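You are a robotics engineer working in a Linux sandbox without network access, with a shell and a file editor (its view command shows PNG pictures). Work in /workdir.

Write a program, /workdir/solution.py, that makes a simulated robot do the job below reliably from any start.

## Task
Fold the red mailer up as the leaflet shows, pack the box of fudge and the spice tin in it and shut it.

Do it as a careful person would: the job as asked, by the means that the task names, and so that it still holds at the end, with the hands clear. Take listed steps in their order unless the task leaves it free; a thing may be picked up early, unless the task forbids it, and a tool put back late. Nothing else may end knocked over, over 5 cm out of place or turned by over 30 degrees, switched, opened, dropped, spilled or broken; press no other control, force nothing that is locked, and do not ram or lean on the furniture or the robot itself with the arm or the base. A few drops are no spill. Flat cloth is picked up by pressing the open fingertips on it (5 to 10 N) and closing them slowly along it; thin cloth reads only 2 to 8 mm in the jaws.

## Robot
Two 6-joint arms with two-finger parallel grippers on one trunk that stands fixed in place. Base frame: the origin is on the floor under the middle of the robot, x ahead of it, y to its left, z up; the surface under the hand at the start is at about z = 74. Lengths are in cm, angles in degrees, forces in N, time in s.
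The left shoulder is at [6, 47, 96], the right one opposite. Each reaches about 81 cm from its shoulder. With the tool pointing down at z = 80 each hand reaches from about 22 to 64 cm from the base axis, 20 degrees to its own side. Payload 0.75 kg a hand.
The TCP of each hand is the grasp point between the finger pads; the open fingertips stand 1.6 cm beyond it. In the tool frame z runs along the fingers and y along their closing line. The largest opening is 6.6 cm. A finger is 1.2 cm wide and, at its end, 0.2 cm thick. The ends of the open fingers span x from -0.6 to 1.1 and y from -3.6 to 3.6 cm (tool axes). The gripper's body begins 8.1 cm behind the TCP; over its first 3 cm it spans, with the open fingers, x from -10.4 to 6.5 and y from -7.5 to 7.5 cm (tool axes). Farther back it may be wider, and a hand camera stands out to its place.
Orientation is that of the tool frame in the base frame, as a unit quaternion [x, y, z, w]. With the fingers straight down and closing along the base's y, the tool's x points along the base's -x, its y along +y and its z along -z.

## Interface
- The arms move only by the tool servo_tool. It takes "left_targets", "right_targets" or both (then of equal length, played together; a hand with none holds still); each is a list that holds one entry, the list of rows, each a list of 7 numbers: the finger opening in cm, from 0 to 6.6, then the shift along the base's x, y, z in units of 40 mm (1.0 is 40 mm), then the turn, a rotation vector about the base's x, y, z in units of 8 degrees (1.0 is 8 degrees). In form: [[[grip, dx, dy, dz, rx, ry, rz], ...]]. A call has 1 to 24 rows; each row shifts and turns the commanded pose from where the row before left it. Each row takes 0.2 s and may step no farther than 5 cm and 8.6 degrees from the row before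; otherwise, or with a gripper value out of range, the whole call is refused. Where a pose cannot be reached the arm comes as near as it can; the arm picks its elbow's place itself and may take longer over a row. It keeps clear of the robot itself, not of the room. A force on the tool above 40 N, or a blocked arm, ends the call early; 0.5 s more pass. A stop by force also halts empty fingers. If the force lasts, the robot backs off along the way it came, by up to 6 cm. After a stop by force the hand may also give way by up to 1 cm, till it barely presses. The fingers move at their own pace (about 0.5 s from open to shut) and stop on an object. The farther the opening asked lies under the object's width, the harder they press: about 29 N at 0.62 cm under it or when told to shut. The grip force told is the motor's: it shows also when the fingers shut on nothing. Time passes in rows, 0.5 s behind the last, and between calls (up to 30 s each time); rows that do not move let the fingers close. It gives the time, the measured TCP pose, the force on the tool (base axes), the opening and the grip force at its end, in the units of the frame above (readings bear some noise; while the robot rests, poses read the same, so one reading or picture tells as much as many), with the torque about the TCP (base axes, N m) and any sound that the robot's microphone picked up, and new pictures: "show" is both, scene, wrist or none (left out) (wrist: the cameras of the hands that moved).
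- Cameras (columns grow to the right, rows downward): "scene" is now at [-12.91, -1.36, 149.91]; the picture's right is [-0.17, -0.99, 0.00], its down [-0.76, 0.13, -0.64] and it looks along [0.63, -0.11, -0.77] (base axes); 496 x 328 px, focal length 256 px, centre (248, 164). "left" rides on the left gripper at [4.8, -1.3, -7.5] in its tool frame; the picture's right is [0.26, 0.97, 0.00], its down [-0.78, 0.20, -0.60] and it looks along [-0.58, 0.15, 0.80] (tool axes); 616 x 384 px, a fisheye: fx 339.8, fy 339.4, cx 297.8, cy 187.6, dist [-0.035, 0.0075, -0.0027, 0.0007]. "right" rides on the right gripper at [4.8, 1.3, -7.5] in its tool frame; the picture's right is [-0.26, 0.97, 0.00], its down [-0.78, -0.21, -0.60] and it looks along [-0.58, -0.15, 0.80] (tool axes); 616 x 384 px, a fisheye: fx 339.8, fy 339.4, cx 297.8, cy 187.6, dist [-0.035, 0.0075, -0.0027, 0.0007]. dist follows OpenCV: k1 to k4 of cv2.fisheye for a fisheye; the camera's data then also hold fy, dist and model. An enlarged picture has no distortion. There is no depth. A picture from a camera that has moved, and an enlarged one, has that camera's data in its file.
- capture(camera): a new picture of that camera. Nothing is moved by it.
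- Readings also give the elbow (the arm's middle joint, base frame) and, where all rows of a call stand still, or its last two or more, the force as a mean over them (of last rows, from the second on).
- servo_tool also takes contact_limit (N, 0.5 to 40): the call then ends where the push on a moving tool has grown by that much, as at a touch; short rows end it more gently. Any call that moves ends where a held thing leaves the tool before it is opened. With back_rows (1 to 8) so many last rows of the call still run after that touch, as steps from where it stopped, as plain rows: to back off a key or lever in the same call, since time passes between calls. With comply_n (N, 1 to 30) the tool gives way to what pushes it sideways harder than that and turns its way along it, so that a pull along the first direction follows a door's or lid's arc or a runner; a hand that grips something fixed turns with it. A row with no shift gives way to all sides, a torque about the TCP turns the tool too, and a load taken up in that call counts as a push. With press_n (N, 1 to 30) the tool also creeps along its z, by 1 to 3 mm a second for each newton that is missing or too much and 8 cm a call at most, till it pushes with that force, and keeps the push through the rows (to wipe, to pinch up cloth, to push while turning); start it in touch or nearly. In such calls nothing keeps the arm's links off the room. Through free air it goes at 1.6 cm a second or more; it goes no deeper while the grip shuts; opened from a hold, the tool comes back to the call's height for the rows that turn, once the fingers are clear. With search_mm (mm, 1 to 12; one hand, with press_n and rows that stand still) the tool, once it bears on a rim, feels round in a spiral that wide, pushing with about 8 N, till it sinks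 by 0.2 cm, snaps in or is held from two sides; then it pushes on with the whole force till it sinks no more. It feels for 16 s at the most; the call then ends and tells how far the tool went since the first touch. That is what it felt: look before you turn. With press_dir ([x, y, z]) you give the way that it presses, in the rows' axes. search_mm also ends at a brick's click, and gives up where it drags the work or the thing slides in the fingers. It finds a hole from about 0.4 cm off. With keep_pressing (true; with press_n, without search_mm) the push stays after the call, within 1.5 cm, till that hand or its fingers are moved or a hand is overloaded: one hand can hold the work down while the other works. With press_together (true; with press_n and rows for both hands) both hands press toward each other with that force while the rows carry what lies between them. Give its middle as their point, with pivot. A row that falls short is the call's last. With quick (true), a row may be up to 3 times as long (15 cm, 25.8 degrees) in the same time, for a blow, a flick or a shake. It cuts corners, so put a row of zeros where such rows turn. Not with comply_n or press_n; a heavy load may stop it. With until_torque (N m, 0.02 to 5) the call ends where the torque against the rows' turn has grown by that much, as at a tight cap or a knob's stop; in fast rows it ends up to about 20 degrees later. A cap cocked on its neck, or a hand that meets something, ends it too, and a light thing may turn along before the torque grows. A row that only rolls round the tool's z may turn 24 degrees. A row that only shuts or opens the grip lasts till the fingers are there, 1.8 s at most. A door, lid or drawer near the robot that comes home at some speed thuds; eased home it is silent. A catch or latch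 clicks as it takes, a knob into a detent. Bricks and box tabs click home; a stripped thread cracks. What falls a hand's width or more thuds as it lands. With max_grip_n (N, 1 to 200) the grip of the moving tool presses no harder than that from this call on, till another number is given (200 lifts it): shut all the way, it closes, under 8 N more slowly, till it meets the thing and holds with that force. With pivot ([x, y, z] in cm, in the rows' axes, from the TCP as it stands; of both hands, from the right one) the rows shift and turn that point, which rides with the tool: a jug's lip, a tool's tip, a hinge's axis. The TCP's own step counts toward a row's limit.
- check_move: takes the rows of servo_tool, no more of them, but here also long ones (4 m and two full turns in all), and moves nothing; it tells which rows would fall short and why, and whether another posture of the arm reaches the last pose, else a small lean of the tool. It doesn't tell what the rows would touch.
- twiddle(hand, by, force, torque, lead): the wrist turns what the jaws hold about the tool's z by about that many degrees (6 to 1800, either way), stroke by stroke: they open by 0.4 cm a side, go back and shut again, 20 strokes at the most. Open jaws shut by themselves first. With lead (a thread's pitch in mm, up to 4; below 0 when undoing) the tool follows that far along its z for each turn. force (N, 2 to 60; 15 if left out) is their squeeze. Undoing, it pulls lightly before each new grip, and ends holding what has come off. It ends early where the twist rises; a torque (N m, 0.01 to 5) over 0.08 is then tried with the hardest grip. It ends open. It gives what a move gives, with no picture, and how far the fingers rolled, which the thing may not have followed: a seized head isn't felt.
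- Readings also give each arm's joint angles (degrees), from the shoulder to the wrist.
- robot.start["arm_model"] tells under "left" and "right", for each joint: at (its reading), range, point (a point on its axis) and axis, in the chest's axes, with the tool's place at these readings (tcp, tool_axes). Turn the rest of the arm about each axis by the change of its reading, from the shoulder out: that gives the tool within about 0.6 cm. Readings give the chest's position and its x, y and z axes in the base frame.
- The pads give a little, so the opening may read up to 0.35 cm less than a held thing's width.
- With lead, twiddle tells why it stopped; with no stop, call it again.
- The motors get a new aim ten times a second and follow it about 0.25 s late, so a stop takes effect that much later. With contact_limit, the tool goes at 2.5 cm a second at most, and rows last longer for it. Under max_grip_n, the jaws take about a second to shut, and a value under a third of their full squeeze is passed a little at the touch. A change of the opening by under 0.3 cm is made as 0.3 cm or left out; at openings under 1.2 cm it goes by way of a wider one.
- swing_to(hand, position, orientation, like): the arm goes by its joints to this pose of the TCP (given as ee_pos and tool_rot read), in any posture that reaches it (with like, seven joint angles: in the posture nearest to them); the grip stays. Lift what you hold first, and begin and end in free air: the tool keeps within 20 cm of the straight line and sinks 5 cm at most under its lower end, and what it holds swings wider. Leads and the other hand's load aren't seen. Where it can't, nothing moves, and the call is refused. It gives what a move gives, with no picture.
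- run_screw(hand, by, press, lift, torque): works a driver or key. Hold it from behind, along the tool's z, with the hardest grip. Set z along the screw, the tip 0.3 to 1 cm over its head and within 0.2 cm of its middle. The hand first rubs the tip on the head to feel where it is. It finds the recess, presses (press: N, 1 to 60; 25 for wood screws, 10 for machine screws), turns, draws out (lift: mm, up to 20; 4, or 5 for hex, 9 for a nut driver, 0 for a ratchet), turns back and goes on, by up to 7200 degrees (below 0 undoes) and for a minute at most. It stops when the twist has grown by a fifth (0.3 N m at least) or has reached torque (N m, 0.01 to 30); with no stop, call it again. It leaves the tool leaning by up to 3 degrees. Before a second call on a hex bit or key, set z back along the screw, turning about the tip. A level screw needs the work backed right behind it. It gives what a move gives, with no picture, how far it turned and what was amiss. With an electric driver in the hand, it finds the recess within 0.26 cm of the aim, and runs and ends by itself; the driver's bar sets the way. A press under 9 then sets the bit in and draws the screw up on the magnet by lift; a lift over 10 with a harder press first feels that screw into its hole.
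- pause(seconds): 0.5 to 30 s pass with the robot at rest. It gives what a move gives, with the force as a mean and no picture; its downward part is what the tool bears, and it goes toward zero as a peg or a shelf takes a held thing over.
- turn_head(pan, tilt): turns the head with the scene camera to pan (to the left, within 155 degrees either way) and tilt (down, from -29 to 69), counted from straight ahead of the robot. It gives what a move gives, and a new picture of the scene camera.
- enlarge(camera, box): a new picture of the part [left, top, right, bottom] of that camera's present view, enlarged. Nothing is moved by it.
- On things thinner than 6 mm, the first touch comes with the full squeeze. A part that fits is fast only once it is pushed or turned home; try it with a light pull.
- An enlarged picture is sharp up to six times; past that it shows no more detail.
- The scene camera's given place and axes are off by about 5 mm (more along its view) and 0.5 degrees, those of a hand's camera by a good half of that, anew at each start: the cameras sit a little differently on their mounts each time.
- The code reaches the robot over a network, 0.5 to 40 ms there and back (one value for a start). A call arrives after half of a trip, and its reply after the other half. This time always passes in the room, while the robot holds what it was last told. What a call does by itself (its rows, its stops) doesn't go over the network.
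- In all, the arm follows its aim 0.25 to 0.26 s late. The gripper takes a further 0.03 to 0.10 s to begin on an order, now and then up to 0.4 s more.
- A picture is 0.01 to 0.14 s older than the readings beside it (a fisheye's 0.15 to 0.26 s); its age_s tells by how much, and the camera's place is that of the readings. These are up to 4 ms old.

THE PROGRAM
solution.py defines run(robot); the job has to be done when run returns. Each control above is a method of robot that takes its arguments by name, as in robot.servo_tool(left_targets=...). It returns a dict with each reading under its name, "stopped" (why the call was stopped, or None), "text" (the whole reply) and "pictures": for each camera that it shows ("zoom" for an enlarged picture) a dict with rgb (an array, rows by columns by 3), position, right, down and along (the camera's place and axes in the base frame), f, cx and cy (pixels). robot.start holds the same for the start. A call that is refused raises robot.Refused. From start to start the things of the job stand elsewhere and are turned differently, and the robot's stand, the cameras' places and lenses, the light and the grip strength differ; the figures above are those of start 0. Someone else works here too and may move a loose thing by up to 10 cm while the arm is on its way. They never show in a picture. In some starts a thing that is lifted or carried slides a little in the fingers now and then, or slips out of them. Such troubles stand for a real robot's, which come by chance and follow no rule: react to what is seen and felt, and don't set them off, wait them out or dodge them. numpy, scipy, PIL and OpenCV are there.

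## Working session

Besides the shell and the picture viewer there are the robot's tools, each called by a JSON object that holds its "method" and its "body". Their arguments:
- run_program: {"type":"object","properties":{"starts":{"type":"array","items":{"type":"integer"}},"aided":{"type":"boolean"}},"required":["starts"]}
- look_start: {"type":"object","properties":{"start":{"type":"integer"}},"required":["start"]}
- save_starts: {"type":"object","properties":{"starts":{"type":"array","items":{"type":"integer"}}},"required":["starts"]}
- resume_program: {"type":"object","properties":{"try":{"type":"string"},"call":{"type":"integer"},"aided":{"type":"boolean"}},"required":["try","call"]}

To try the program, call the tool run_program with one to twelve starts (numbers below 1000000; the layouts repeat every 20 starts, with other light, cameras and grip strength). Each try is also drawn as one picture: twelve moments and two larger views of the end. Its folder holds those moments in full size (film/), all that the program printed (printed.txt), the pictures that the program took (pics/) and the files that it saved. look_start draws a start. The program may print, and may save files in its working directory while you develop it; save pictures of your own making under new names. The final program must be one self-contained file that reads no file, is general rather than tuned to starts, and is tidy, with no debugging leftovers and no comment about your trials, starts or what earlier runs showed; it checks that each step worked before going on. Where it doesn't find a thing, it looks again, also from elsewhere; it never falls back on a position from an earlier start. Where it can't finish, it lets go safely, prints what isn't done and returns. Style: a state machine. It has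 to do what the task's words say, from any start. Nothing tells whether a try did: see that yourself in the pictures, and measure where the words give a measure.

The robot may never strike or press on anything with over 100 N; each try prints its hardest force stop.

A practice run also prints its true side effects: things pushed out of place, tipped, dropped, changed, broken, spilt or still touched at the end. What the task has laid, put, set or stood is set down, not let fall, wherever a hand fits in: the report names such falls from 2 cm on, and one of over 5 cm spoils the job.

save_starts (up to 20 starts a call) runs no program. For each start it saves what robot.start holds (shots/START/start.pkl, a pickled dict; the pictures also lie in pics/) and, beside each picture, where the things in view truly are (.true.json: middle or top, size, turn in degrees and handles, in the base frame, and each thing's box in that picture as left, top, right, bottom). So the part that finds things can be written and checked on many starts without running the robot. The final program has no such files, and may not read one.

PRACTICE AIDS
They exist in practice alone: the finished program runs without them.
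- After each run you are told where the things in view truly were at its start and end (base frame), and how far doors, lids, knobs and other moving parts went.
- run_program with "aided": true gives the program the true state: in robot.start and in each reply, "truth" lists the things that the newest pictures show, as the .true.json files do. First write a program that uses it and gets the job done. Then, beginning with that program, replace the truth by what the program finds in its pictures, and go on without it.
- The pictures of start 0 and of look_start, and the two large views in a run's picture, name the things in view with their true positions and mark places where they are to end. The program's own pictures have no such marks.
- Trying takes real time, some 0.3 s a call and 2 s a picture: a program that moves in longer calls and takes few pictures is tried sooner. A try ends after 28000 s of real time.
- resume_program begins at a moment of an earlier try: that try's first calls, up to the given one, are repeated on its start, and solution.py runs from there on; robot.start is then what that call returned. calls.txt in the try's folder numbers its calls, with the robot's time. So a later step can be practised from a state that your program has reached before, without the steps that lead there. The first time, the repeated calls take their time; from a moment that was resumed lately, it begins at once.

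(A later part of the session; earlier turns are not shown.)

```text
truly, parts that move: red mailer back wall turns from 90 (shut) to 0 (open) degrees: -0 at the start, -0 to 91.2 on the way, 91.1 at the end; red mailer left back ear turns from 90 (shut) to 0 (open) degrees: 0 at the start, 0 to 169.4 on the way, 89.5 at the end; red mailer left outer wall turns from 90 (shut) to 0 (open) degrees: -0 at the start, -1.2 to 90.1 on the way, 89.6 at the end; red mailer front wall turns from 90 (shut) to 0 (open) degrees: 0 at the start, 0 to 147.5 on the way, 89.3 at the end; red mailer right back ear turns from 90 (shut) to 0 (open) degrees: 0 at the start, 0 to 162.4 on the way, 89.5 at the end; red mailer left wall top turns from 90 (shut) to 0 (open) degrees: 0 at the start, -0.7 to 97.9 on the way, 84.9 at the end; red mailer lid turns from 90 (shut) to 0 (open) degrees: -0 at the start, -0.8 to 91.5 on the way, 91.5 at the end; red mailer right outer wall turns from 90 (shut) to 0 (open) degrees: -0 at the start, -1.2 to 90.5 on the way, 89.6 at the end
Trouble at 'set the goods aside': the spice tin is not where it was.
The mailer is folded, packed and shut.

start 1039: the program ran to its end; ended at 1166 s after 684 calls; force stops 0; side effects: none; picture: runs/062_start1039/film.png
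truly, at the start (base frame, cm): red mailer middle [28.2, 21.5, 74.1], turned -79.0 degrees; box of fudge middle [31.6, -6.5, 74.9], turned -3.0 degrees; red mailer inside top [28.6, 21.6, 74.3], turned -79.0 degrees; spice tin middle [50.5, -0.5, 74.9], turned 63.0 degrees; red mailer right inner wall middle [31.7, 2.6, 74.1], turned to 0.0 degrees (shut 90.0, open 0.0); red mailer right wall top middle [31.1, 6.1, 74.1], turned to 0.0 degrees (shut 90.0, open 0.0); red mailer left lid wing middle [43.1, 34.6, 74.1], turned to 0.0 degrees (shut 90.0, open 0.0); red mailer right outer wall middle [30.4, 9.6, 74.1], turned to -0.0 degrees (shut 90.0, open 0.0); red mailer left back ear middle [34.5, 33.8, 74.1], turned to 0.0 degrees (shut 90.0, open 0.0); red mailer lid middle [45.0, 24.7, 74.1], turned to -0.0 degrees (shut 90.0, open 0.0); red mailer right back ear middle [38.5, 12.4, 74.1], turned to 0.0 degrees (shut 90.0, open 0.0); red mailer back wall middle [36.7, 23.1, 74.1], turned to -0.0 degrees (shut 90.0, open 0.0); red mailer right front ear middle [21.8, 9.3, 74.1], turned to -0.0 degrees (shut 90.0, open 0.0); red mailer left outer wall middle [25.9, 33.4, 74.1], turned to -0.0 degrees (shut 90.0, open 0.0); red mailer tuck flap middle [53.0, 26.2, 74.1], turned to -0.0 degrees (shut 90.0, open 0.0); red mailer left wall top middle [25.3, 36.9, 74.1], turned to 0.0 degrees (shut 90.0, open 0.0)
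truly, at the end (base frame, cm): red mailer middle [32.8, 6.7, 74.1], turned -102.0 degrees; box of fudge middle [34.0, 10.7, 75.2], turned 168.0 degrees; spice tin middle [34.3, 5.0, 75.2], turned 71.0 degrees; red mailer left wall top middle [34.7, 15.1, 80.7], turned to 82.4 degrees (shut 90.0, open 0.0); red mailer left front ear middle [31.7, 15.7, 77.3], turned to 89.5 degrees (shut 90.0, open 0.0); red mailer left outer wall middle [34.7, 15.4, 77.4], turned to 89.6 degrees (shut 90.0, open 0.0); red mailer left inner wall middle [34.6, 14.7, 77.5], turned to 96.9 degrees (shut 90.0, open 0.0); red mailer left lid wing middle [34.6, 14.2, 78.0], turned to 91.3 degrees (shut 90.0, open 0.0); red mailer left back ear middle [37.6, 14.4, 77.2], turned to 89.5 degrees (shut 90.0, open 0.0); red mailer right wall top middle [31.0, -1.6, 80.7], turned to 80.6 degrees (shut 90.0, open 0.0); red mailer right outer wall middle [31.0, -1.9, 77.4], turned to 89.6 degrees (shut 90.0, open 0.0); red mailer right back ear middle [33.9, -2.2, 77.2], turned to 89.5 degrees (shut 90.0, open 0.0); red mailer right inner wall middle [31.1, -1.2, 77.6], turned to 98.7 degrees (shut 90.0, open 0.0); red mailer right lid wing middle [31.5, -0.3, 78.1], turned to 103.3 degrees (shut 90.0, open 0.0); red mailer lid middle [32.9, 6.7, 80.4], turned to 91.5 degrees (shut 90.0, open 0.0); red mailer right front ear middle [28.1, -0.9, 77.3], turned to 89.5 degrees (shut 90.0, open 0.0)
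truly, parts that move: red mailer right inner wall turns from 90 (shut) to 0 (open) degrees: 0 at the start, -0.2 to 105.3 on the way, 98.7 at the end; red mailer right wall top turns from 90 (shut) to 0 (open) degrees: 0 at the start, -0.4 to 99.3 on the way, 80.6 at the end; red mailer left lid wing turns from 90 (shut) to 0 (open) degrees: 0 at the start, -0.3 to 172 on the way, 91.3 at the end; red mailer right outer wall turns from 90 (shut) to 0 (open) degrees: -0 at the start, -0 to 90.4 on the way, 89.6 at the end; red mailer left back ear turns from 90 (shut) to 0 (open) degrees: 0 at the start, 0 to 162 on the way, 89.5 at the end; red mailer lid turns from 90 (shut) to 0 (open) degrees: -0 at the start, -2.1 to 91.5 on the way, 91.5 at the end; red mailer right back ear turns from 90 (shut) to 0 (open) degrees: 0 at the start, 0 to 165.8 on the way, 89.5 at the end; red mailer back wall turns from 90 (shut) to 0 (open) degrees: -0 at the start, -0 to 91.2 on the way, 91.1 at the end
The mailer is folded, packed and shut.
```

View /workdir/runs/062_start1032/film.png

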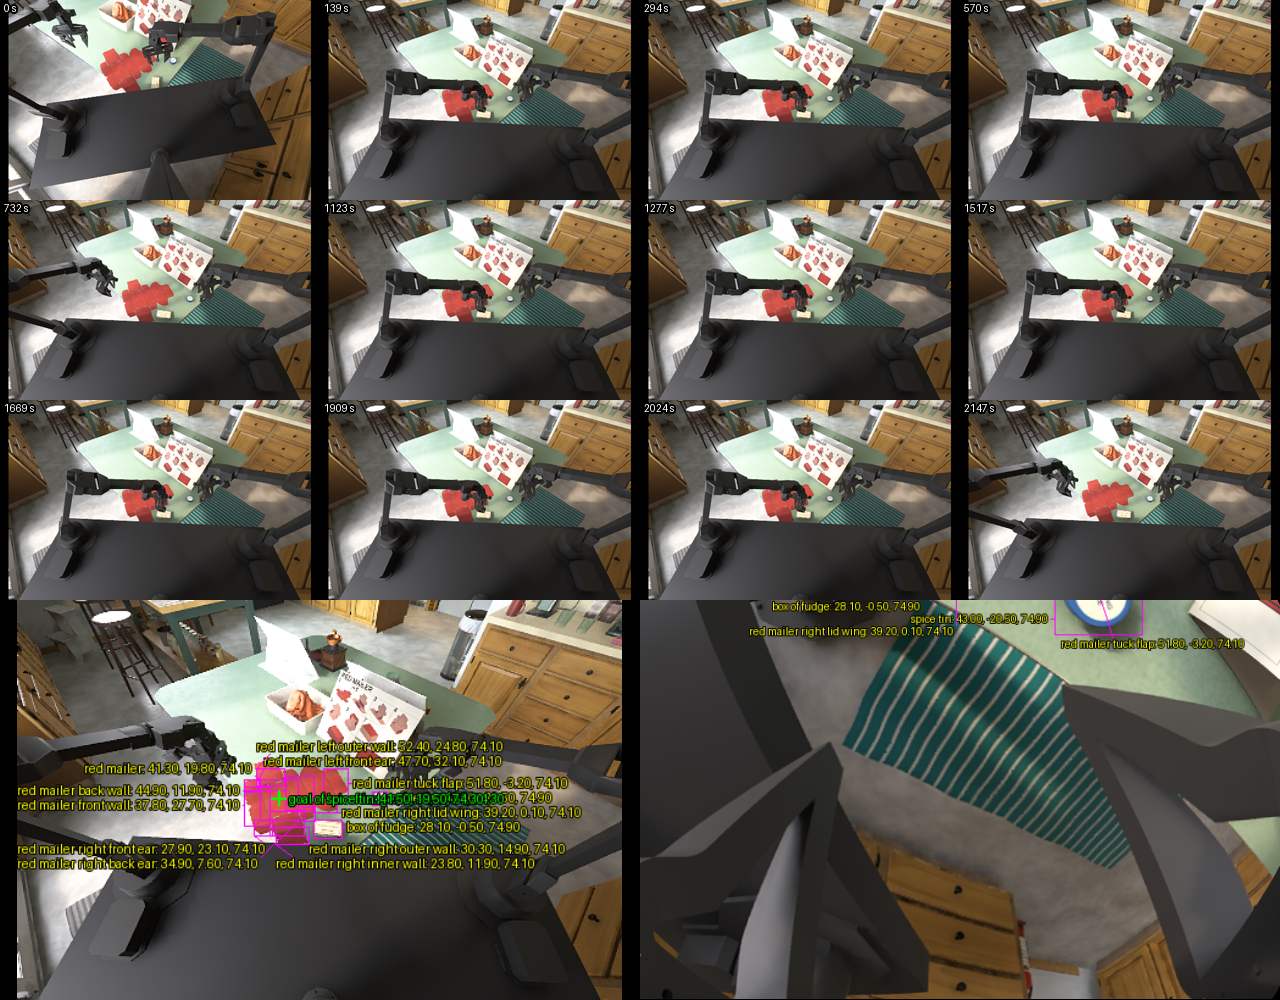

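```bash
cd /workdir; wc -l src/*; cat src/g_plan.py
```

```text
   224 src/a_core.py
   258 src/b_arms.py
   140 src/c_model.py
   228 src/d_calib.py
   229 src/d_sight.py
    92 src/e_eyes.py
   212 src/f_poses.py
   168 src/g_plan.py
   263 src/h_moves.py
   236 src/i_fold.py
   342 src/j_pack.py
   162 src/k_lid.py
   263 src/l_job.py
  2817 total


# --------------------------------------------------------------------------
# Choosing where on the table each stage of the job is done
# --------------------------------------------------------------------------
Stage = namedtuple("Stage", "poses angles card supports")
EASY = 2.0
ORIGIN = Mailer(0.0, 0.0, 0.0)


def card_points(m):
    return m.edges(m.at(0, 0, 50))[0][::4]


def build_stages():
    """For each stage, with the mailer at the origin: key poses, the creases at its start, the card's extent, spots that bear a load."""
    flat = ORIGIN
    front = flat.changed(angles={"front": FRONT_REST})
    eared = front.changed(angles={name: 100.0 for name in PANELS if "ear" in name})
    half, walled = eared.changed(angles={"back": BACK_HALFWAY}), eared.changed(angles={"back": 90.0})
    box = flat.changed(angles={name: 90.0 for name in PANELS if name.split()[0] in ("front", "back", "outer", "top", "inner")})

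    def stage(shapes, folds=(), left=(), right=()):
        spots = [np.add(fold.hinge, (fold.length + 0.5) * np.array(fold.out)) for fold in folds] + [(-7, -4), (7, -4), (-7, 4), (7, 4)]
        return Stage([("left", pose) for pose in left] + [("right", pose) for pose in right], shapes[0].angles,
                     np.concatenate([card_points(m) for m in shapes]), np.array([flat.at(*spot) for spot in spots]))

    def lifted(pose, by=8.0):
        return [pose, moved(pose, by * UP)]

    def prying(fold):
        return [moved(finger_at(flat, fold, 0, 1.6), 0.3 * UP), moved(finger_at(flat, fold, 0, 0.8), 9 * UP)]

    def creasing(fold, angle):
        return prying(fold) + [finger_at(flat, fold, a, 0, 1.3) for a in (angle, 130, 110, 80)] + [moved(finger_at(flat, fold, 85, 1.2, 1.3), 5 * UP)]

    def sweeping(side):
        return lifted(ear_sweep(flat, side)[0], 6) + ear_sweep(flat, side)[2::2]

    def holding(side):
        return lifted(front_pinch(flat, side)[0], 6)

    def halfway(side):
        return lifted(round_back_crease(flat, back_ear_pinch(flat, side, *FIRST_PINCHES[side]), BACK_HALFWAY + 1), 6)

    def back_ear(side):
        return (creasing(BACK_EARS[side], EAR_CREASE) + lifted(pinning(flat, EAR_PINS[OTHER[side]]))
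                + lifted(back_ear_pinch(flat, side, *FIRST_PINCHES[side]), 7) + halfway(side)[:1])

    def siding(side):
        pushes = ((30, 10, 38, 1.6), (60, 10, 33, 2.2), (90, 7, 22, 5.1, 0, WIDE), (92, 60, 34, 5.1, 0, WIDE), (92, 102, 34, 5.1, 0, WIDE))
        return prying(SIDE_WALLS[side]) + [side_push(flat, side, *push) for push in pushes] + lifted(side_foot(flat, side, 4.2), 10)

    def winging(side):
        return wing_sweep(box, side, ((8.5, 2.5, 5.0), (8.0, -2.8, 1.5), *WING_SWEEP[::2]))

    def shutting(m):
        return flap_sweep(m) + [wedge(m, 48), wedge(m, TUCKED), on_lid(m, 88, 6.8, 6), lid_front(m)]

    drifted = Mailer(1.0, 1.2, -5.0, box.angles)
    second = back_ear_pinch(half, "L", *SECOND_PINCH)
    packing = [moved(grasp_at(packed(box, goods, back), PITCH, goods.width + 0.7), height * UP)
               for goods in PACKED for height, back in ((0, 0), (7.3, 2))]
    return {
        "front wall": stage([flat, front], [FRONT_WALL], [pose for pin in FRONT_PINS for pose in lifted(pinning(flat, pin))],
                            prying(FRONT_EDGE) + creasing(FRONT_WALL, FRONT_CREASE) + holding("R")),
        "left front ear": stage([front], left=sweeping("L") + holding("L"), right=holding("R")),
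        "right front ear": stage([front], left=holding("L"), right=sweeping("R")),
        "back ears": stage([eared, half], BACK_EARS.values(), back_ear("L") + holding("L"), back_ear("R")),
        "left side": stage([half, walled], [SIDE_WALLS["L"]],
                           halfway("L") + lifted(second, 5) + lifted(round_back_crease(flat, second, 56), 10) + siding("L"),
                           halfway("R") + lifted(astride(flat, "R", CARD, 3.0, 0.4), 10)),
        "right side": stage([walled.changed(angles={"outer L": 90.0})], [SIDE_WALLS["R"]], lifted(wall_pinch(flat, "L", 0.8, 3.0)), siding("R")),
        "pack left": stage([box], left=packing),
        "pack right": stage([box], right=packing),
        "lid": stage([box], left=winging("L") + shutting(box) + shutting(drifted), right=winging("R") + [wall_top(box), wall_top(drifted)]),
    }


STAGES = build_stages()
PLACES = [(x, y, yaw) for x in np.arange(27.0, 42.0, 0.5) for y in np.arange(-4.0, 17.0, 2) for yaw in np.arange(-110.0, -34.0, 5)]


def laid(points, place):
    """Points given for the mailer at the origin, for the mailer at a place."""
    return points @ place.axes.T + [place.x, place.y, 0.0]


def apart(a, b):
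    """A rough length of the way from one place of the mailer to another."""
    return np.hypot(a.x - b.x, a.y - b.y) + 0.2 * abs(wrap(a.yaw - b.yaw))


class Plan:
    """A place of the mailer for each stage, and ways between places."""

    def __init__(self, rig, room):
        self.rig, self.room, self.places = rig, room, {}
        last = Mailer(32.0, 6.0, -70.0)
        for name in STAGES:
            last = self.places[name] = self.best_place(name, last)

    def card_gap(self, points):
        """How far the card keeps from the things on the table and from the robot; what lies flat passes below its platform."""
        return min(self.room.gap(points), (points[:, 0] - PLATFORM_EDGE + 6.0 * (points[:, 2] < TABLE + 1)).min())

    def ease(self, name, place, enough=-np.inf):
        """The least of a stage's margins at a place, roughly in cm; the search ends once it is below `enough`."""
        stage = STAGES[name]
        ease = min(EASY, self.card_gap(laid(stage.card, place)) + 0.3, 0.5 - self.room.past_edge(laid(stage.supports, place)).max())
        for hand, pose in stage.poses:
            if ease < enough:
                break
            pose = carried(pose, ORIGIN, place)
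            q = self.rig[hand].joints(*pose[:2])
            if q is None:
                return -9.0
            read = forward(hand, q)
            ease = min(ease, joint_margin(q) / 4, spare_reach(hand, *read), platform_gap((*read, pose[2])) - 0.6, self.room.gap(hand_cloud(pose)))
        return ease

    def best_place(self, name, near):
        best, score = near, self.ease(name, near)
        for place in sorted((Mailer(*place) for place in PLACES), key=lambda place: apart(place, near)):
            cost = 0.2 + 0.05 * apart(place, near)
            if EASY - cost < score:
                break
            value = self.ease(name, place, score + cost) - cost
            if value > score:
                best, score = place, value
        return best

    def suits(self, name, m):
        """Whether a stage can be done where the mailer lies; less is asked close to the planned place.

        That place is chosen anew once what was learnt about the arms has made it too tight.
        """
        if self.ease(name, self.places[name]) < 0:
            self.places[name] = self.best_place(name, self.places[name])
        goal = self.places[name]
        return self.ease(name, m) > min(1.2, self.ease(name, goal) - 0.5) - 0.9 * (apart(m, goal) < 1.4)

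    def way(self, m, goal, holds=()):
        """Places on a way, bowed round what stands on the table, that the (hand, pose) in holds can follow."""
        change, card = np.array([goal.x - m.x, goal.y - m.y, wrap(goal.yaw - m.yaw)]), card_points(Mailer(0, 0, 0, m.angles))
        count = int(np.ceil(max(np.hypot(*change[:2]) / 0.7, abs(change[2]) / 2.0, 2)))

        def bowed(bow):
            return [m.changed(f * change + 4 * f * (1 - f) * np.array(bow)) for f in np.linspace(0, 1, count + 1)]

        def cost(bow):
            places = bowed(bow)[1:-1:1 + count // 12]
            crowding = np.mean([max(0.0, 1.5 - self.card_gap(laid(card, place))) ** 2 for place in places])
            stuck = sum(not self.rig[hand].can_reach([carried(pose, m, place) for place in places], 1.0) for hand, pose in holds)
            return crowding + 100 * stuck + 0.01 * np.linalg.norm(bow)

        return bowed(min(((x, y, f * change[2]) for x in (0, -1.5, -3, -6) for y in (0, -4, 4) for f in (0, -0.25, 0.25)), key=cost))

    def swept(self, m):
        """The map cells that the card or the fingers will pass low over."""
        outlines = []
        for name, stage in STAGES.items():
            goal = self.places[name]
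            shapes = [corners for place in self.way(Mailer(m.x, m.y, m.yaw, stage.angles), goal) for corners in place.corners()]
            shapes += [cloud[cloud[:, 2] < TABLE + 3.0] for _, pose in stage.poses for cloud in [hand_cloud(carried(pose, ORIGIN, goal))]]
            outlines += [cv2.convexHull(points[:, :2].astype("f4"))[:, 0] for points in shapes if (points[:, 2] < TABLE + 3.0).any()]
            m = goal
        return footprint(outlines)
```

```bash
cd /workdir; cat src/l_job.py; cat dev/final.py dev/build.sh dev/e0.py
```

```text
# --------------------------------------------------------------------------
# The job as a state machine
# --------------------------------------------------------------------------
ATTEMPTS = 6
STANDING = {"lid": 4, "back": 1.5}


class Job(Folding, Packing, Closing):
    """Each state starts and ends with the hands free, checks its own result and names the next state."""

    def __init__(self, rig):
        super().__init__(rig)
        self.keep_out = None
        self.felt_height = 0.0

    def survey(self):
        """find the mailer and the goods"""
        for pan in (3, 28, -22):
            blank = find_mailer(self.eyes.turn_head(pan, 54), Mailer(35, 10, -90), 180)
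            if blank:
                break
        else:
            raise Trouble("did not find the mailer")
        self.mailer = self.eyes.calibrate(blank, ASIDE)
        view = self.eyes.overview()
        self.room, self.items = Room(view, self.mailer), {}
        self.search([FUDGE, TIN])
        self.room = Room(view, self.mailer, self.items.values())
        self.plan = Plan(self.rig, self.room)
        return self.clear_table

    def make_room(self):
        """Set aside the goods that lie where the card or the fingers will pass."""
        for _ in range(9):
            self.find_goods()
            in_the_way = [item for item in self.items.values() if self.keep_out(item.points).min() < 1.0]
            if not in_the_way:
                self.withdraw(*HANDS)
                return
            self.shift(min(in_the_way, key=lambda item: from_shoulder("left", item.p)), self.keep_out)
        raise Trouble("could not make room for the mailer")

    def clear_table(self):
        """set the goods aside"""
        before, self.keep_out = self.mailer, Distances(self.plan.swept(self.mailer))
        self.make_room()
        self.look(slack=1.5)
        return self.front_wall if apart(before, self.mailer) < 2.0 else self.clear_table

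    def front_wall(self):
        """fold the front wall up"""
        self.make_room()
        self.bring("front wall")
        self.pin(FRONT_PINS[0])
        self.pry("right", FRONT_EDGE)
        self.let_go("left")
        self.look(slack=1.2, loose={"front": 8})
        self.pin(FRONT_PINS[1])
        self.felt_height = self.rig["left"].base[2]
        self.crease("right", FRONT_WALL, FRONT_CREASE, 30)
        self.expect({"front ear L": -12.0, "front ear R": -12.0})
        self.let_go("left")
        self.withdraw("left")
        self.look(slack=1.2, loose={"front": 12, "front ear L": 5, "front ear R": 5})
        if self.mailer.angles["front"] < 60:
            raise Trouble("the front wall did not stay up")
        self.expect({"front": FRONT_REST})
        return self.front_ears

    def front_ears(self):
        """fold the front ears in"""
        if not self.rig["right"].can_reach(front_pinch(self.mailer, "R")):
            self.bring("left front ear")
        self.pinch_front_wall("R")
        self.carry(["right"], "left front ear")
        self.look(slack=1.2)
        self.fold_front_ear("L")
        self.look(loose={"front ear L": 10})
        self.pinch_front_wall("L")
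        self.release_front_wall("R")
        self.carry(["left"], "right front ear")
        self.look(slack=1.2)
        self.fold_front_ear("R")
        self.carry(["left"], "back ears")
        self.release_front_wall("L")
        self.withdraw(*HANDS)
        self.look(slack=1.2, loose={"front ear L": 5, "front ear R": 10})
        if min(self.mailer.angles["front ear " + side] for side in SIDES) < 75:
            raise Trouble("a front ear did not stay in")
        return self.back_ears

    def back_ears(self):
        """fold the back ears in"""
        self.make_room()
        for side, hand in reversed(HAND_OF.items()):
            fold = BACK_EARS[side]
            if self.mailer.angles[fold.name] < 75:
                self.bring("back ears")
                self.pin(EAR_PINS[side])
                self.pry(hand, fold)
                self.crease(hand, fold, EAR_CREASE, 3)
                self.let_go(OTHER[hand])
                self.withdraw(*HANDS)
                self.look(slack=1.2, loose={fold.name: 10})
                if self.mailer.angles[fold.name] < 75:
                    raise Trouble("a back ear did not stay in")
        return self.left_side

    def left_side(self):
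        """fold the back wall and the left wall"""
        self.make_room()
        if self.mailer.angles["back"] < 25:
            self.bring("back ears")
            self.pinch_back_ears(FIRST_PINCHES)
            self.turn_back_wall(HANDS, BACK_HALFWAY, 8, BACK_HALFWAY + 1)
            self.carry(HANDS, "left side")
            self.let_go("left", 2.4)
            self.look(slack=1.2, loose={"back": 4})
        else:
            self.look(slack=1.2, loose={"back": 20})
            self.bring("left side")
        self.pinch_back_ears({"L": SECOND_PINCH})
        self.let_go("right", 2.4)
        self.come_down({"right": astride(self.mailer, "R", CARD, 3.0, 0.4)}, above=0.5)
        self.stand_back_wall()
        self.let_go("left", 2.4, 88.0)
        self.expect({"back ear L": 93.0})
        heard = self.rig.clicks
        self.raise_side("L")
        self.roll_side("L")
        self.seat_wall("L", heard)
        self.let_go("right", 2.4)
        self.let_go("left", 2.4)
        self.withdraw(*HANDS)
        self.look(slack=1.5, loose=STANDING)
        return self.right_side

    def right_side(self):
        """fold the right wall"""
        self.make_room()
        self.bring("right side")
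        self.come_down({"left": wall_pinch(self.mailer, "L", 0.8, 2.6)}, above=0.3, height=84.0)
        self.rig.line("left", wall_pinch(self.mailer, "L", 0.8, 1.5), step=0.3)
        self.clamp("left")
        self.check_pinch("left", "the left wall", 3)
        heard = self.rig.clicks
        self.raise_side("R")
        self.roll_side("R")
        self.let_go("left", 2.4)
        self.seat_wall("R", heard)
        self.let_go("right", 2.4)
        self.withdraw(*HANDS)
        self.look(slack=1.5, loose=STANDING)
        return self.pack_goods

    def pack_goods(self):
        """pack the fudge and the tin"""
        for _ in range(14):
            self.packed |= {goods for goods in PACKED if goods not in {*self.items, *self.packed} and self.seen_in_box(goods)}
            if self.packed == set(PACKED):
                return self.shut_lid
            self.find_goods()
            item = next(self.items[goods] for goods in PACKED if goods in self.items)
            grasp = self.packing_grasp(item)
            if grasp is None:
                places = [self.mailer, *(self.box_for(hand) for hand in HANDS)]
                self.shift(item, Distances(grown(footprint([corners for m in places for corners in m.corners()]), 6.0)))
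            elif self.box_for(grasp.hand) is not self.mailer:
                self.bring("pack " + grasp.hand)
            else:
                self.pack(grasp)
                self.withdraw(grasp.hand)
                self.look(slack=1.2, loose=STANDING)
        raise Trouble("could not pack the goods")

    def shut_lid(self):
        """fold the wings and the flap in and shut the lid"""
        if self.mailer.angles["flap"] > 30 and self.see_lid() > LID_UP:
            return self.press_home
        self.bring("lid")
        # The flap needs the left hand's height to a few millimetres; a touch on flat card tells it better than later looks do.
        self.rig["left"].base[2] = self.felt_height
        self.expect({"back": 90.0, "lid": 0.0, **{name: min(self.mailer.angles[name], 100.0) for name in ("wing L", "wing R")}})
        if self.mailer.angles["wing L"] < 45:
            self.hold_lid("L")
            self.look()
            self.fold_wing("R")
            self.leave_lid("L", (-2.8, 2.0, 4.0), (8.0, 2.0, 4.0))
        else:
            self.hold_flap()
            self.look()
            self.fold_wing("R")
            self.leave_flap()
        self.look()
        self.fold_wing("L")
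        self.leave_lid("L", *WING_LEAVING)
        self.look()
        self.fold_flap()
        self.leave_lid("R", *WING_LEAVING)
        self.look()
        self.hold_wall_top()
        self.lower_lid()
        self.withdraw(*HANDS)
        return self.press_home

    def press_home(self):
        """press the lid home"""
        if self.see_lid() < FLAP_IN:
            return self.open_lid
        self.press_lid()
        self.withdraw(*HANDS)
        if self.see_lid() < 84:
            raise Trouble("the lid did not stay down")
        return None

    def open_lid(self):
        """tuck in the flap, which stayed outside"""
        if LID_UP < self.see_lid() < FLAP_IN:
            self.bend_lid_back()
            self.withdraw(*HANDS)
        return self.shut_lid

    def let_everything_go(self):
        """Put back what is carried, and take the hands away; one that holds the mailer goes last."""
        if self.load:
            self.put_back()
        for hand in sorted(HANDS, key=lambda hand: self.rig[hand].grip == SHUT):
            astride_lid = hand == "left" and self.mailer and self.mailer.angles["flap"] > 30
            try:
                self.let_go(hand, min(OPEN, self.rig[hand].width + 1.6), 93.0 if astride_lid else 86.0)
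            except Trouble:
                self.let_go(hand, OPEN, 86.0)
        if self.room:
            self.withdraw(*HANDS)

    def recover(self):
        """After a trouble: free the hands and see how things lie now."""
        try:
            self.let_everything_go()
            if self.room:
                self.look(slack=2.0, loose={name: 8 for name, angle in self.mailer.angles.items() if 0 < angle and abs(angle - 90) > 1.5})
        except Trouble as trouble:
            print(f"Trouble while letting go: {trouble}.")

    def run(self):
        state, visits = self.survey, Counter()
        while state:
            visits[state] += 1
            if visits[state] > ATTEMPTS:
                print(f"Not done: {state.__doc__}, and all that follows.")
                return
            try:
                state = state()
            except Trouble as trouble:
                print(f"Trouble at '{state.__doc__}': {trouble}.")
                self.recover()
        print("The mailer is folded, packed and shut.")


def run(robot):
    Job(Rig(robot)).run()
"""Build the final solution.py from src without the practice notes."""
import glob,re,ast,sys
text=''.join(open(f).read() for f in sorted(glob.glob('/workdir/src/[a-y]_*.py')))
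lines=[l for l in text.split('\n') if not l.rstrip().endswith('# dev') and not re.match(r'\s*self\.note\(.*\)\s*$',l)]
text=re.sub(r'\n{4,}','\n\n\n','\n'.join(lines))
tree=ast.parse(text)
for bad in ('note(','f1(','truth','open(','SCORES','# dev'):
    for k,l in enumerate(text.split('\n')):
        if bad in l and not (bad=='open(' and 'open_fingers' in l): print('LEFT',bad,k+1,l.strip()[:120])
names=[n.id for n in ast.walk(tree) if isinstance(n,ast.Name) and isinstance(n.ctx,ast.Load)]+[n.attr for n in ast.walk(tree) if isinstance(n,ast.Attribute) and isinstance(n.ctx,ast.Load)]
for n in ast.walk(tree):
    if isinstance(n,(ast.FunctionDef,ast.ClassDef)) and n.name not in names and not n.name.startswith('__') and n.name!='run': print('unused def',n.name)
    if isinstance(n,(ast.Import,ast.ImportFrom)):
        for a in n.names:
            if (a.asname or a.name) not in names: print('unused import',a.name)
    if isinstance(n,ast.FunctionDef):
        loads={x.id for x in ast.walk(n) if isinstance(x,ast.Name) and isinstance(x.ctx,ast.Load)}
        for x in {x.id for x in ast.walk(n) if isinstance(x,ast.Name) and isinstance(x.ctx,ast.Store)}|{a.arg for a in n.args.args}:
            if x not in loads and x not in ('_','self'): print('unused local',n.name,x)
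for n in tree.body:
    if isinstance(n,ast.Assign):
        for x in ast.walk(n):
            if isinstance(x,ast.Name) and isinstance(x.ctx,ast.Store) and x.id not in names: print('unused global',x.id)
open(sys.argv[1] if len(sys.argv)>1 else '/workdir/solution.py','w').write(text); print('final built',text.count('\n'),'lines')
#!/bin/bash
cd /workdir; cat src/[a-y]_*.py dev/aid.py dev/aid2.py "$@" dev/watchdog.py > solution.py; python3 -m py_compile solution.py && echo built
WALL=9000; ATTEMPTS=5
```

```bash
cd /workdir; cat src/j_pack.py
```

```text
# --------------------------------------------------------------------------
# Picking the goods up and setting them down
# --------------------------------------------------------------------------
Grasp = namedtuple("Grasp", "hand item pitch")
Load = namedtuple("Load", "hand held home")
PACKING_ROLL = -100.0
RAISED = {hand: moved(pose, [2.0, 20.0 * MIRROR[hand], 8.0]) for hand, pose in ASIDE.items()}
LOOKING_IN = {hand: (np.array([47.0, -25.0 * s, 96.0]), hand_frame([0, 0, 0], [1, 0, 0], [0, -s, 0]), OPEN) for hand, s in MIRROR.items()}


def holding(held, goal, unpitch=0.0):
    """The hand's pose that brings a held item to a goal."""
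    R = goal.R @ rot_y(unpitch) @ held.R.T
    return goal.p - R @ held.p, R, SHUT


def from_shoulder(hand, point):
    return np.linalg.norm((point - SHOULDER[hand])[..., :2], axis=-1)


def fingers_on(hand, point, turn):
    """Fingertips on a point, leaning toward the shoulder as far as the distance asks for."""
    back = toward_shoulder(hand, point)
    lean, camera = np.interp(from_shoulder(hand, point), [58, 63, 67.5, 70, 72.5], [0, 17, 32, 41, 50]), rot_z(turn) @ back
    return tips_at(point, hand_frame(lean * back, np.cross(UP, camera), camera), 1.0)


class Packing(Moves):
    """Moves on the fudge and the tin."""

    def __init__(self, rig):
        super().__init__(rig)
        self.items, self.packed, self.load = {}, set(), None

    def others(self, item):
        return [other for goods, other in self.items.items() if goods is not item.goods]

    def sight(self, goods, near, radius):
        """Look for one of the goods round a point with the scene camera."""
        camera = self.eyes.zoom(np.array([*near[:2], TABLE]), radius + 6)
        item = find_item(camera, goods, disc(near, radius))
        return item and (fit_item(camera, item, [0.8, 0.8, 0, 0, 0, 8]) or item)

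    def search(self, wanted):
        """Search the table for some goods with the scene camera, the hands aside, and then with the hands' cameras."""
        for poses, cameras in ((ASIDE, ["scene"]), (RAISED, ["scene", *HANDS]), (LOOKING_IN, HANDS)):
            self.travel(poses)
            for name in cameras:
                camera = self.eyes.overview() if name == "scene" else self.eyes.hand(name)
                for goods in wanted:
                    item = find_item(camera, goods, self.room.top)
                    item = item and (self.sight(goods, item.p, 5.0) or (item if name in HANDS else None))
                    print("   search", name, goods.name, item and (f1(item.p), f1(item.yaw)))  # dev
                    if item:
                        self.items[goods] = item
                wanted = [goods for goods in wanted if goods not in self.items]
                if not wanted:
                    return
        raise Trouble("did not find the " + " or the ".join(goods.name for goods in wanted))

    def find_goods(self):
        """Search for the goods whose place is unknown or is seen to be bare."""
        view = self.eyes.scene()
        self.items = {goods: item for goods, item in self.items.items()
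                      if is_green(sample(view["image"], project(view, (item.points + item.p) / 2))).mean() < 0.6}
        missing = [goods for goods in PACKED if goods not in self.items and goods not in self.packed]
        if missing:
            self.withdraw(*HANDS)
            self.search(missing)

    def sight_from(self, hand, item, radius):
        """Look for an item with a hand's camera, which also tells the hand's height; the item's turn changes as little as it can."""
        camera = self.eyes.hand(hand)
        seen = fit_item(camera, find_item(camera, item.goods, disc(item.p, radius)) or item, [0.8, 0.8, 0.6, 0, 0, 8])
        if seen is None or np.linalg.norm((seen.p - item.p)[:2]) > 2.0:
            raise Trouble(f"the {item.goods.name} is not where it was")
        self.rig[hand].base[2] += np.clip(item.p[2] - seen.p[2], -0.5, 0.5)
        print("   height corrected by", f1(item.p[2] - seen.p[2], 2))  # dev
        return Item.lying(item.goods, *seen.p[:2], item.yaw + (wrap(seen.yaw - item.yaw, 180) if item.goods is FUDGE else 0))

    def finger_room(self, hand, item, pitch, mailer=None):
        """How far a hand that takes an item keeps from everything else; below 0 where it cannot reach."""
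        pose = grasp_at(item, pitch)
        if not self.rig[hand].can_reach([pose, moved(pose, 4 * UP), moved(pose, 9 * UP)], 4):
            return -1.0
        return min([(mailer or self.mailer).clearance([pose, moved(pose, 5 * UP)]) - 1.0, self.room.gap(hand_cloud(pose)) - 0.5]
                   + [distance_to_hand(other.points, pose) for other in self.others(item)])

    def plan_grasp(self, item, hands=HANDS, pitches=(PITCH, 20.0, 27.0, 33.0, 38.0), mailer=None):
        """The best way to take an item, which is turned to suit it, or None."""
        options = []
        for hand in hands:
            for turn in range(0, 360, 180 if item.goods is FUDGE else 15):
                turned = item.changed(np.array([0, 0, 0, 0, 0, turn]))
                for pitch in pitches:
                    room = self.finger_room(hand, turned, pitch, mailer)
                    if room > 0.3:
                        q = self.rig[hand].joints(*grasp_at(turned, pitch)[:2])
                        merit = min(room, 2.0) + min(joint_margin(q), 30) / 20 - pitch / 7 - abs(q[5] - PACKING_ROLL) / 110
                        options.append((merit, Grasp(hand, turned, pitch)))
                        break
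        return max(options, key=lambda option: option[0])[1] if options else None

    def lies_safely(self, item, keep_out, margin):
        """Whether an item would lie well on the table, clear of the other one and of some map cells."""
        points = item.points
        return (self.room.past_edge(points).max() < -2.0 and self.room.gap(points) > 2.5 and keep_out(points).min() > margin
                and all(cdist(points, other.points).min() > 3.5 for other in self.others(item)))

    def find_spot(self, grasp, taker, pitches, keep_out, margin):
        """The nearest place to set a grasped item down from which the hand `taker` can take it again, or None."""
        hand, item, pitch = grasp
        start = self.rig[hand].joints(*grasp_at(item, pitch)[:2])

        def twist(placed):
            q = self.rig[hand].joints(*grasp_at(placed, pitch)[:2])
            return np.inf if q is None else np.abs(q - start).max()

        spots = np.stack(np.meshgrid(MAP_X[::4], MAP_Y[::4], [TABLE]), -1).reshape(-1, 3)
        spots = spots[(self.room.past_edge(spots) < -4.5) & (from_shoulder(hand, spots) < 60) & (from_shoulder(taker, spots) < 59)]
        for spot in sorted(spots, key=lambda spot: np.linalg.norm(spot - item.p)):
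            away = np.degrees(np.arctan2(*(spot - SHOULDER[hand])[1::-1]))
            for placed in sorted((Item.lying(item.goods, *spot[:2], away + turn) for turn in range(-60, 61, 30)), key=twist):
                if self.lies_safely(placed, keep_out, margin) and self.finger_room(hand, placed, pitch) > 1.5 and self.plan_grasp(placed, [taker], pitches):
                    return placed
        return None

    def holds(self, hand, goods):
        return abs(self.rig[hand].width - goods.width + 0.1) < 0.5

    def pick(self, grasp):
        """Take an item off the table; its place is forgotten until it is set down."""
        hand, item, pitch = grasp
        rig, arm = self.rig, self.rig[hand]
        del self.items[item.goods]
        self.withdraw(OTHER[hand])
        self.come_down({hand: grasp_at(item, pitch)}, above=5.5)
        for radius in (6.0, 1.5, 1.5):
            item = self.sight_from(hand, item, radius)
            off = grasp_at(item, pitch)[0] - arm.pose[0]
            print("   seen", f1(item.p, 2), f1(item.yaw), "off", f1(off, 2))  # dev
            if radius < 2 and abs(off @ item.R[:, 1]) < 0.25:
                break
            rig.line(hand, moved(grasp_at(item, pitch), 2.6 * UP), free=True, settle=1)
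        rig.line(hand, moved(grasp_at(item, pitch), 0.5 * UP), step=0.5, free=True)
        self.push_down(hand, 3)
        self.note("on table")
        if arm.tips[2] > TABLE + 1.3:
            raise Trouble(f"a finger came down on the {item.goods.name}")
        for force in (6, 9):
            if arm.tips[2] > TABLE + 0.45:
                self.push_down(hand, force)
                self.note("pushed on")
        rig.line(hand, moved(arm.pose, 0.25 * UP), free=True)
        rig.follow({hand: [moved(arm.target, 0, SHUT)]}, settle=8, max_grip_n=item.goods.squeeze)
        self.note("gripped")
        if not self.holds(hand, item.goods):
            raise Trouble(f"the fingers missed the {item.goods.name}")
        p, R, _ = arm.pose
        self.load = Load(hand, Item(item.goods, [(item.p - p) @ R[:, 0], 0.0, PAD[2]], R.T @ item.R), item)
        rig.line(hand, moved(arm.target, 1.5 * UP), moved(arm.target, 3.2 * UP), free=True, carrying=True)

    def check_load(self):
        if not self.holds(self.load.hand, self.load.held.goods):
            raise Trouble(f"the {self.load.held.goods.name} slipped out of the fingers")

    def see_load(self):
        """Find how the carried item sits in the fingers, with the hand's camera."""
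        hand, held, _ = self.load
        self.check_load()
        seen = fit_item(in_axes(self.eyes.hand(hand), *self.rig[hand].pose[:2]), held, [0.7, 0.1, 0.3, 1.0, 7.0, 1.5])
        print("   in hand", f1(held.p, 2), "->", seen and (f1(seen.p, 2), f1(to_rotvec(held.R.T @ seen.R))))  # dev
        self.load = self.load._replace(held=seen or held)

    def bear(self, pose):
        """Carry the load to a pose of the hand."""
        hand, held, _ = self.load
        self.rig.follow({hand: self.route(hand, pose, held=held)}, free=True, carrying=True)
        self.check_load()

    def set_down(self, *way):
        """Lower the load along some poses and then till it rests, and let go."""
        hand, arm = self.load.hand, self.rig[self.load.hand]
        if way:
            self.rig.line(hand, *way, step=0.6, carrying=True)
        self.push_down(hand, 3, rows=6 if way else 24)
        self.note("set down")
        self.load = None
        self.open_fingers(hand, min(OPEN, arm.width + 0.6))

    def lay_down(self, spot):
        """Carry the load low over the table and leave it at a spot."""
        hand, pose = self.load.hand, holding(self.load.held, spot)
        self.bear(moved(pose, 3.4 * UP))
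        self.set_down(moved(pose, 0.6 * UP))
        self.items[spot.goods] = spot
        self.let_go(hand, OPEN)
        self.note("transferred")

    def put_back(self):
        """Leave what is still carried where it was taken from, or failing that right below the hand."""
        hand, held, home = self.load
        try:
            self.check_load()
            if self.mailer.clearance([self.rig[hand].pose]) < 3.0:
                self.rise(hand, height=82.0, carrying=True)
            self.lay_down(home)
        except Trouble:
            if self.load and self.holds(hand, held.goods):
                self.set_down()
        self.load = None

    def drawing_way(self, item, step):
        """A hand and its way with the fingertips on an item that is drawn by a step, or None."""
        for inward in (0.0, 0.8, 1.6):
            for hand in sorted(HANDS, key=lambda hand: from_shoulder(hand, item.p)):
                first = item.p + inward * toward_shoulder(hand, item.p) + (item.goods.height / 2 + 0.3) * UP
                for turn in (0, 45, -45, 90, -90):
                    way = [fingers_on(hand, first + f * step, turn) for f in np.linspace(0, 1, 2 + int(np.linalg.norm(step) / 0.5))]
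                    keys = [*way[::4], way[-1], moved(way[0], 7 * UP), moved(way[-1], 7 * UP)]
                    if (self.rig[hand].can_reach(keys, 0.5) and self.mailer.clearance(keys) > 1.0
                            and min(self.room.gap(hand_cloud(pose)) for pose in keys) > 0.5):
                        return hand, way
        return None

    def plan_draw(self, item):
        """A hand and a way that draw an item over free table to where it can be taken, or None."""
        card = Distances(footprint(self.mailer.corners()))

        def room(shift):
            points = item.points + shift
            return min(card(points).min(), self.room.gap(points), -self.room.past_edge(points).max(),
                       *[cdist(points, other.points).min() for other in self.others(item)])

        for length in (5.0, 8.0, 11.0, 14.0):
            for step in sorted((length * rot_z(a)[:, 0] for a in range(0, 360, 20)), key=lambda step: min(from_shoulder(hand, item.p + step) for hand in HANDS)):
                if (all(room(f * step) > min(1.0, room(0.0) - 0.3) for f in (0.25, 0.5, 0.75, 1.0))
                        and self.plan_grasp(Item(item.goods, item.p + 0.8 * step, item.R), pitches=(PITCH, 27.0))):
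                    option = self.drawing_way(item, step)
                    if option:
                        return option
        return None

    def draw(self, item, hand, way):
        """Press the fingertips on an item's top, draw it along and look where it has got to."""
        rig, arm, force = self.rig, self.rig[hand], 0.6 * item.goods.squeeze
        del self.items[item.goods]
        self.withdraw(OTHER[hand])
        self.come_down({hand: way[0]}, above=0.6)
        self.push_down(hand, 3, rows=12)
        self.note("on top")
        if arm.tips[2] > TABLE + item.goods.height / 2:
            rig.follow({hand: [moved(pose, UP * (arm.pose[0] - way[0][0])[2]) for pose in way]}, settle=2, press_n=force, press_dir=[0.0, 0.0, -1.0])
        self.note("drawn")
        self.withdraw(hand)
        self.search([item.goods])

    def move_box_from(self, item):
        """Take the box to the planned place that is farthest from an item."""
        stage = max(("pack left", "pack right"), key=lambda stage: np.linalg.norm(self.plan.places[stage].at(0, 0) - item.p))
        if self.mailer.angles["inner L"] < 80 or apart(self.mailer, self.plan.places[stage]) < 2.0:
            raise Trouble(f"the {item.goods.name} is out of reach")
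        self.withdraw(*HANDS)
        self.move_box(stage)
        self.look(slack=1.5)

    def shift(self, item, keep_out):
        """One step toward having an item clear of some map cells and easy to take.

        It goes straight there or by way of the other hand; what cannot be taken is drawn, or the box is moved out of the way.
        """
        grasps = sorted(filter(None, (self.plan_grasp(item, [hand]) for hand in HANDS)), key=lambda grasp: grasp.pitch)
        card = Distances(footprint(self.mailer.corners()))
        options = [(grasp, grasp.hand, [PITCH], keep_out, 3.0) for grasp in grasps]
        options += [(grasp, OTHER[grasp.hand], [PITCH, 20.0], card, margin) for margin in (1.2, -np.inf) for grasp in grasps]
        for grasp, *wish in options:
            spot = self.find_spot(grasp, *wish)
            if spot:
                print("   shift", item.goods.name, grasp.hand, grasp.pitch, f1(item.p), "to", f1(spot.p), f1(spot.yaw), "for", wish[0])  # dev
                self.pick(grasp)
                self.lay_down(spot)
                return
        option = self.plan_draw(item)
        if option:
            self.draw(item, *option)
        else:
            self.move_box_from(item)

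    def box_for(self, hand):
        """The box as it has to lie for a hand to pack it."""
        goal = self.plan.places["pack " + hand]
        return self.mailer if self.plan.suits("pack " + hand, self.mailer) else Mailer(goal.x, goal.y, goal.yaw, self.mailer.angles)

    def packing_grasp(self, item):
        """A way to take an item for packing, if possible without moving the box; or None."""
        hands = sorted(HANDS, key=lambda hand: apart(self.box_for(hand), self.mailer))
        return next(filter(None, (self.plan_grasp(item, [hand], (PITCH, 20.0), self.box_for(hand)) for hand in hands)), None)

    def pack(self, grasp):
        """Take an item, lift it over the side wall and set it down in the box."""
        hand, goods = grasp.hand, grasp.item.goods
        rig, arm, (U, V, _) = self.rig, self.rig[hand], self.mailer.axes.T
        self.pick(grasp)
        self.see_load()
        unpitch = next((a for a in (0, 5, 10, 15, 20, 25) for pose in [holding(self.load.held, packed(self.mailer, goods), a)]
                        if arm.can_reach([pose, moved(pose, 7 * UP)]) and pose[1][:, 2] @ V < sind(19)), 0)

        def over(back, height, u=PACKED[goods][0]):
            return moved(holding(self.load.held, packed(self.mailer, goods, back), unpitch), height * UP + (u - PACKED[goods][0]) * U)

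        low, high = over(2.0, 3.0, 18 * MIRROR[hand]), over(2.0, 7.3, 16 * MIRROR[hand])
        self.bear(low if arm.can_reach([low]) else high)
        rig.line(hand, high, over(2.0, 7.3), step=2.0, free=True, carrying=True)
        self.look(hand, loose={"lid": 4, "back": 1.5})
        self.see_load()
        self.set_down(over(0.0, 7.3), over(0.0, 0.3))
        rig.line(hand, moved(arm.pose, -2.8 * arm.pose[1][:, 2]), free=True)
        self.note("let go")
        if goods is TIN:
            self.draw_tin(hand, -1.5 * U)
        rig.line(hand, moved(arm.pose, 1.5 * UP), moved(arm.pose, 6.0 * UP - 0.5 * V), free=True)
        self.note("packed")

    def draw_tin(self, hand, step):
        """From just over the packed tin: draw it up to the fudge with shut fingertips, out of the way of the lid's wing."""
        rig, arm = self.rig, self.rig[hand]
        over = tips_at(self.mailer.at(*PACKED[TIN][:2], CARD + TIN.height + 0.7), arm.pose[1])
        rig.line(hand, over, settle=3, free=True)
        self.push_down(hand, 3)
        self.note("on tin")
        rig.follow({hand: through([arm.pose, moved(arm.pose, step)], 0.3)}, settle=2, press_n=6, press_dir=[0.0, 0.0, -1.0])
        self.note("tin drawn")

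    def seen_in_box(self, goods):
        """Whether something pale lies on an item's half of the red floor."""
        m, side = self.mailer, np.sign(PACKED[goods][0])
        camera = self.eyes.zoom(m.at(0, 0, 3), 12)
        rgb = sample(camera["image"], project(camera, [[m.at(side * u, v, 2.2) for u in np.arange(0.8, 7, 0.4)] for v in np.arange(-1.5, 4.5, 0.4)]))
        print("   pale", f1(np.mean(rgb[..., 1] > 0.52 * rgb[..., 0]), 2))  # dev
        return np.mean(rgb[..., 1] > 0.52 * rgb[..., 0]) > 0.2
```

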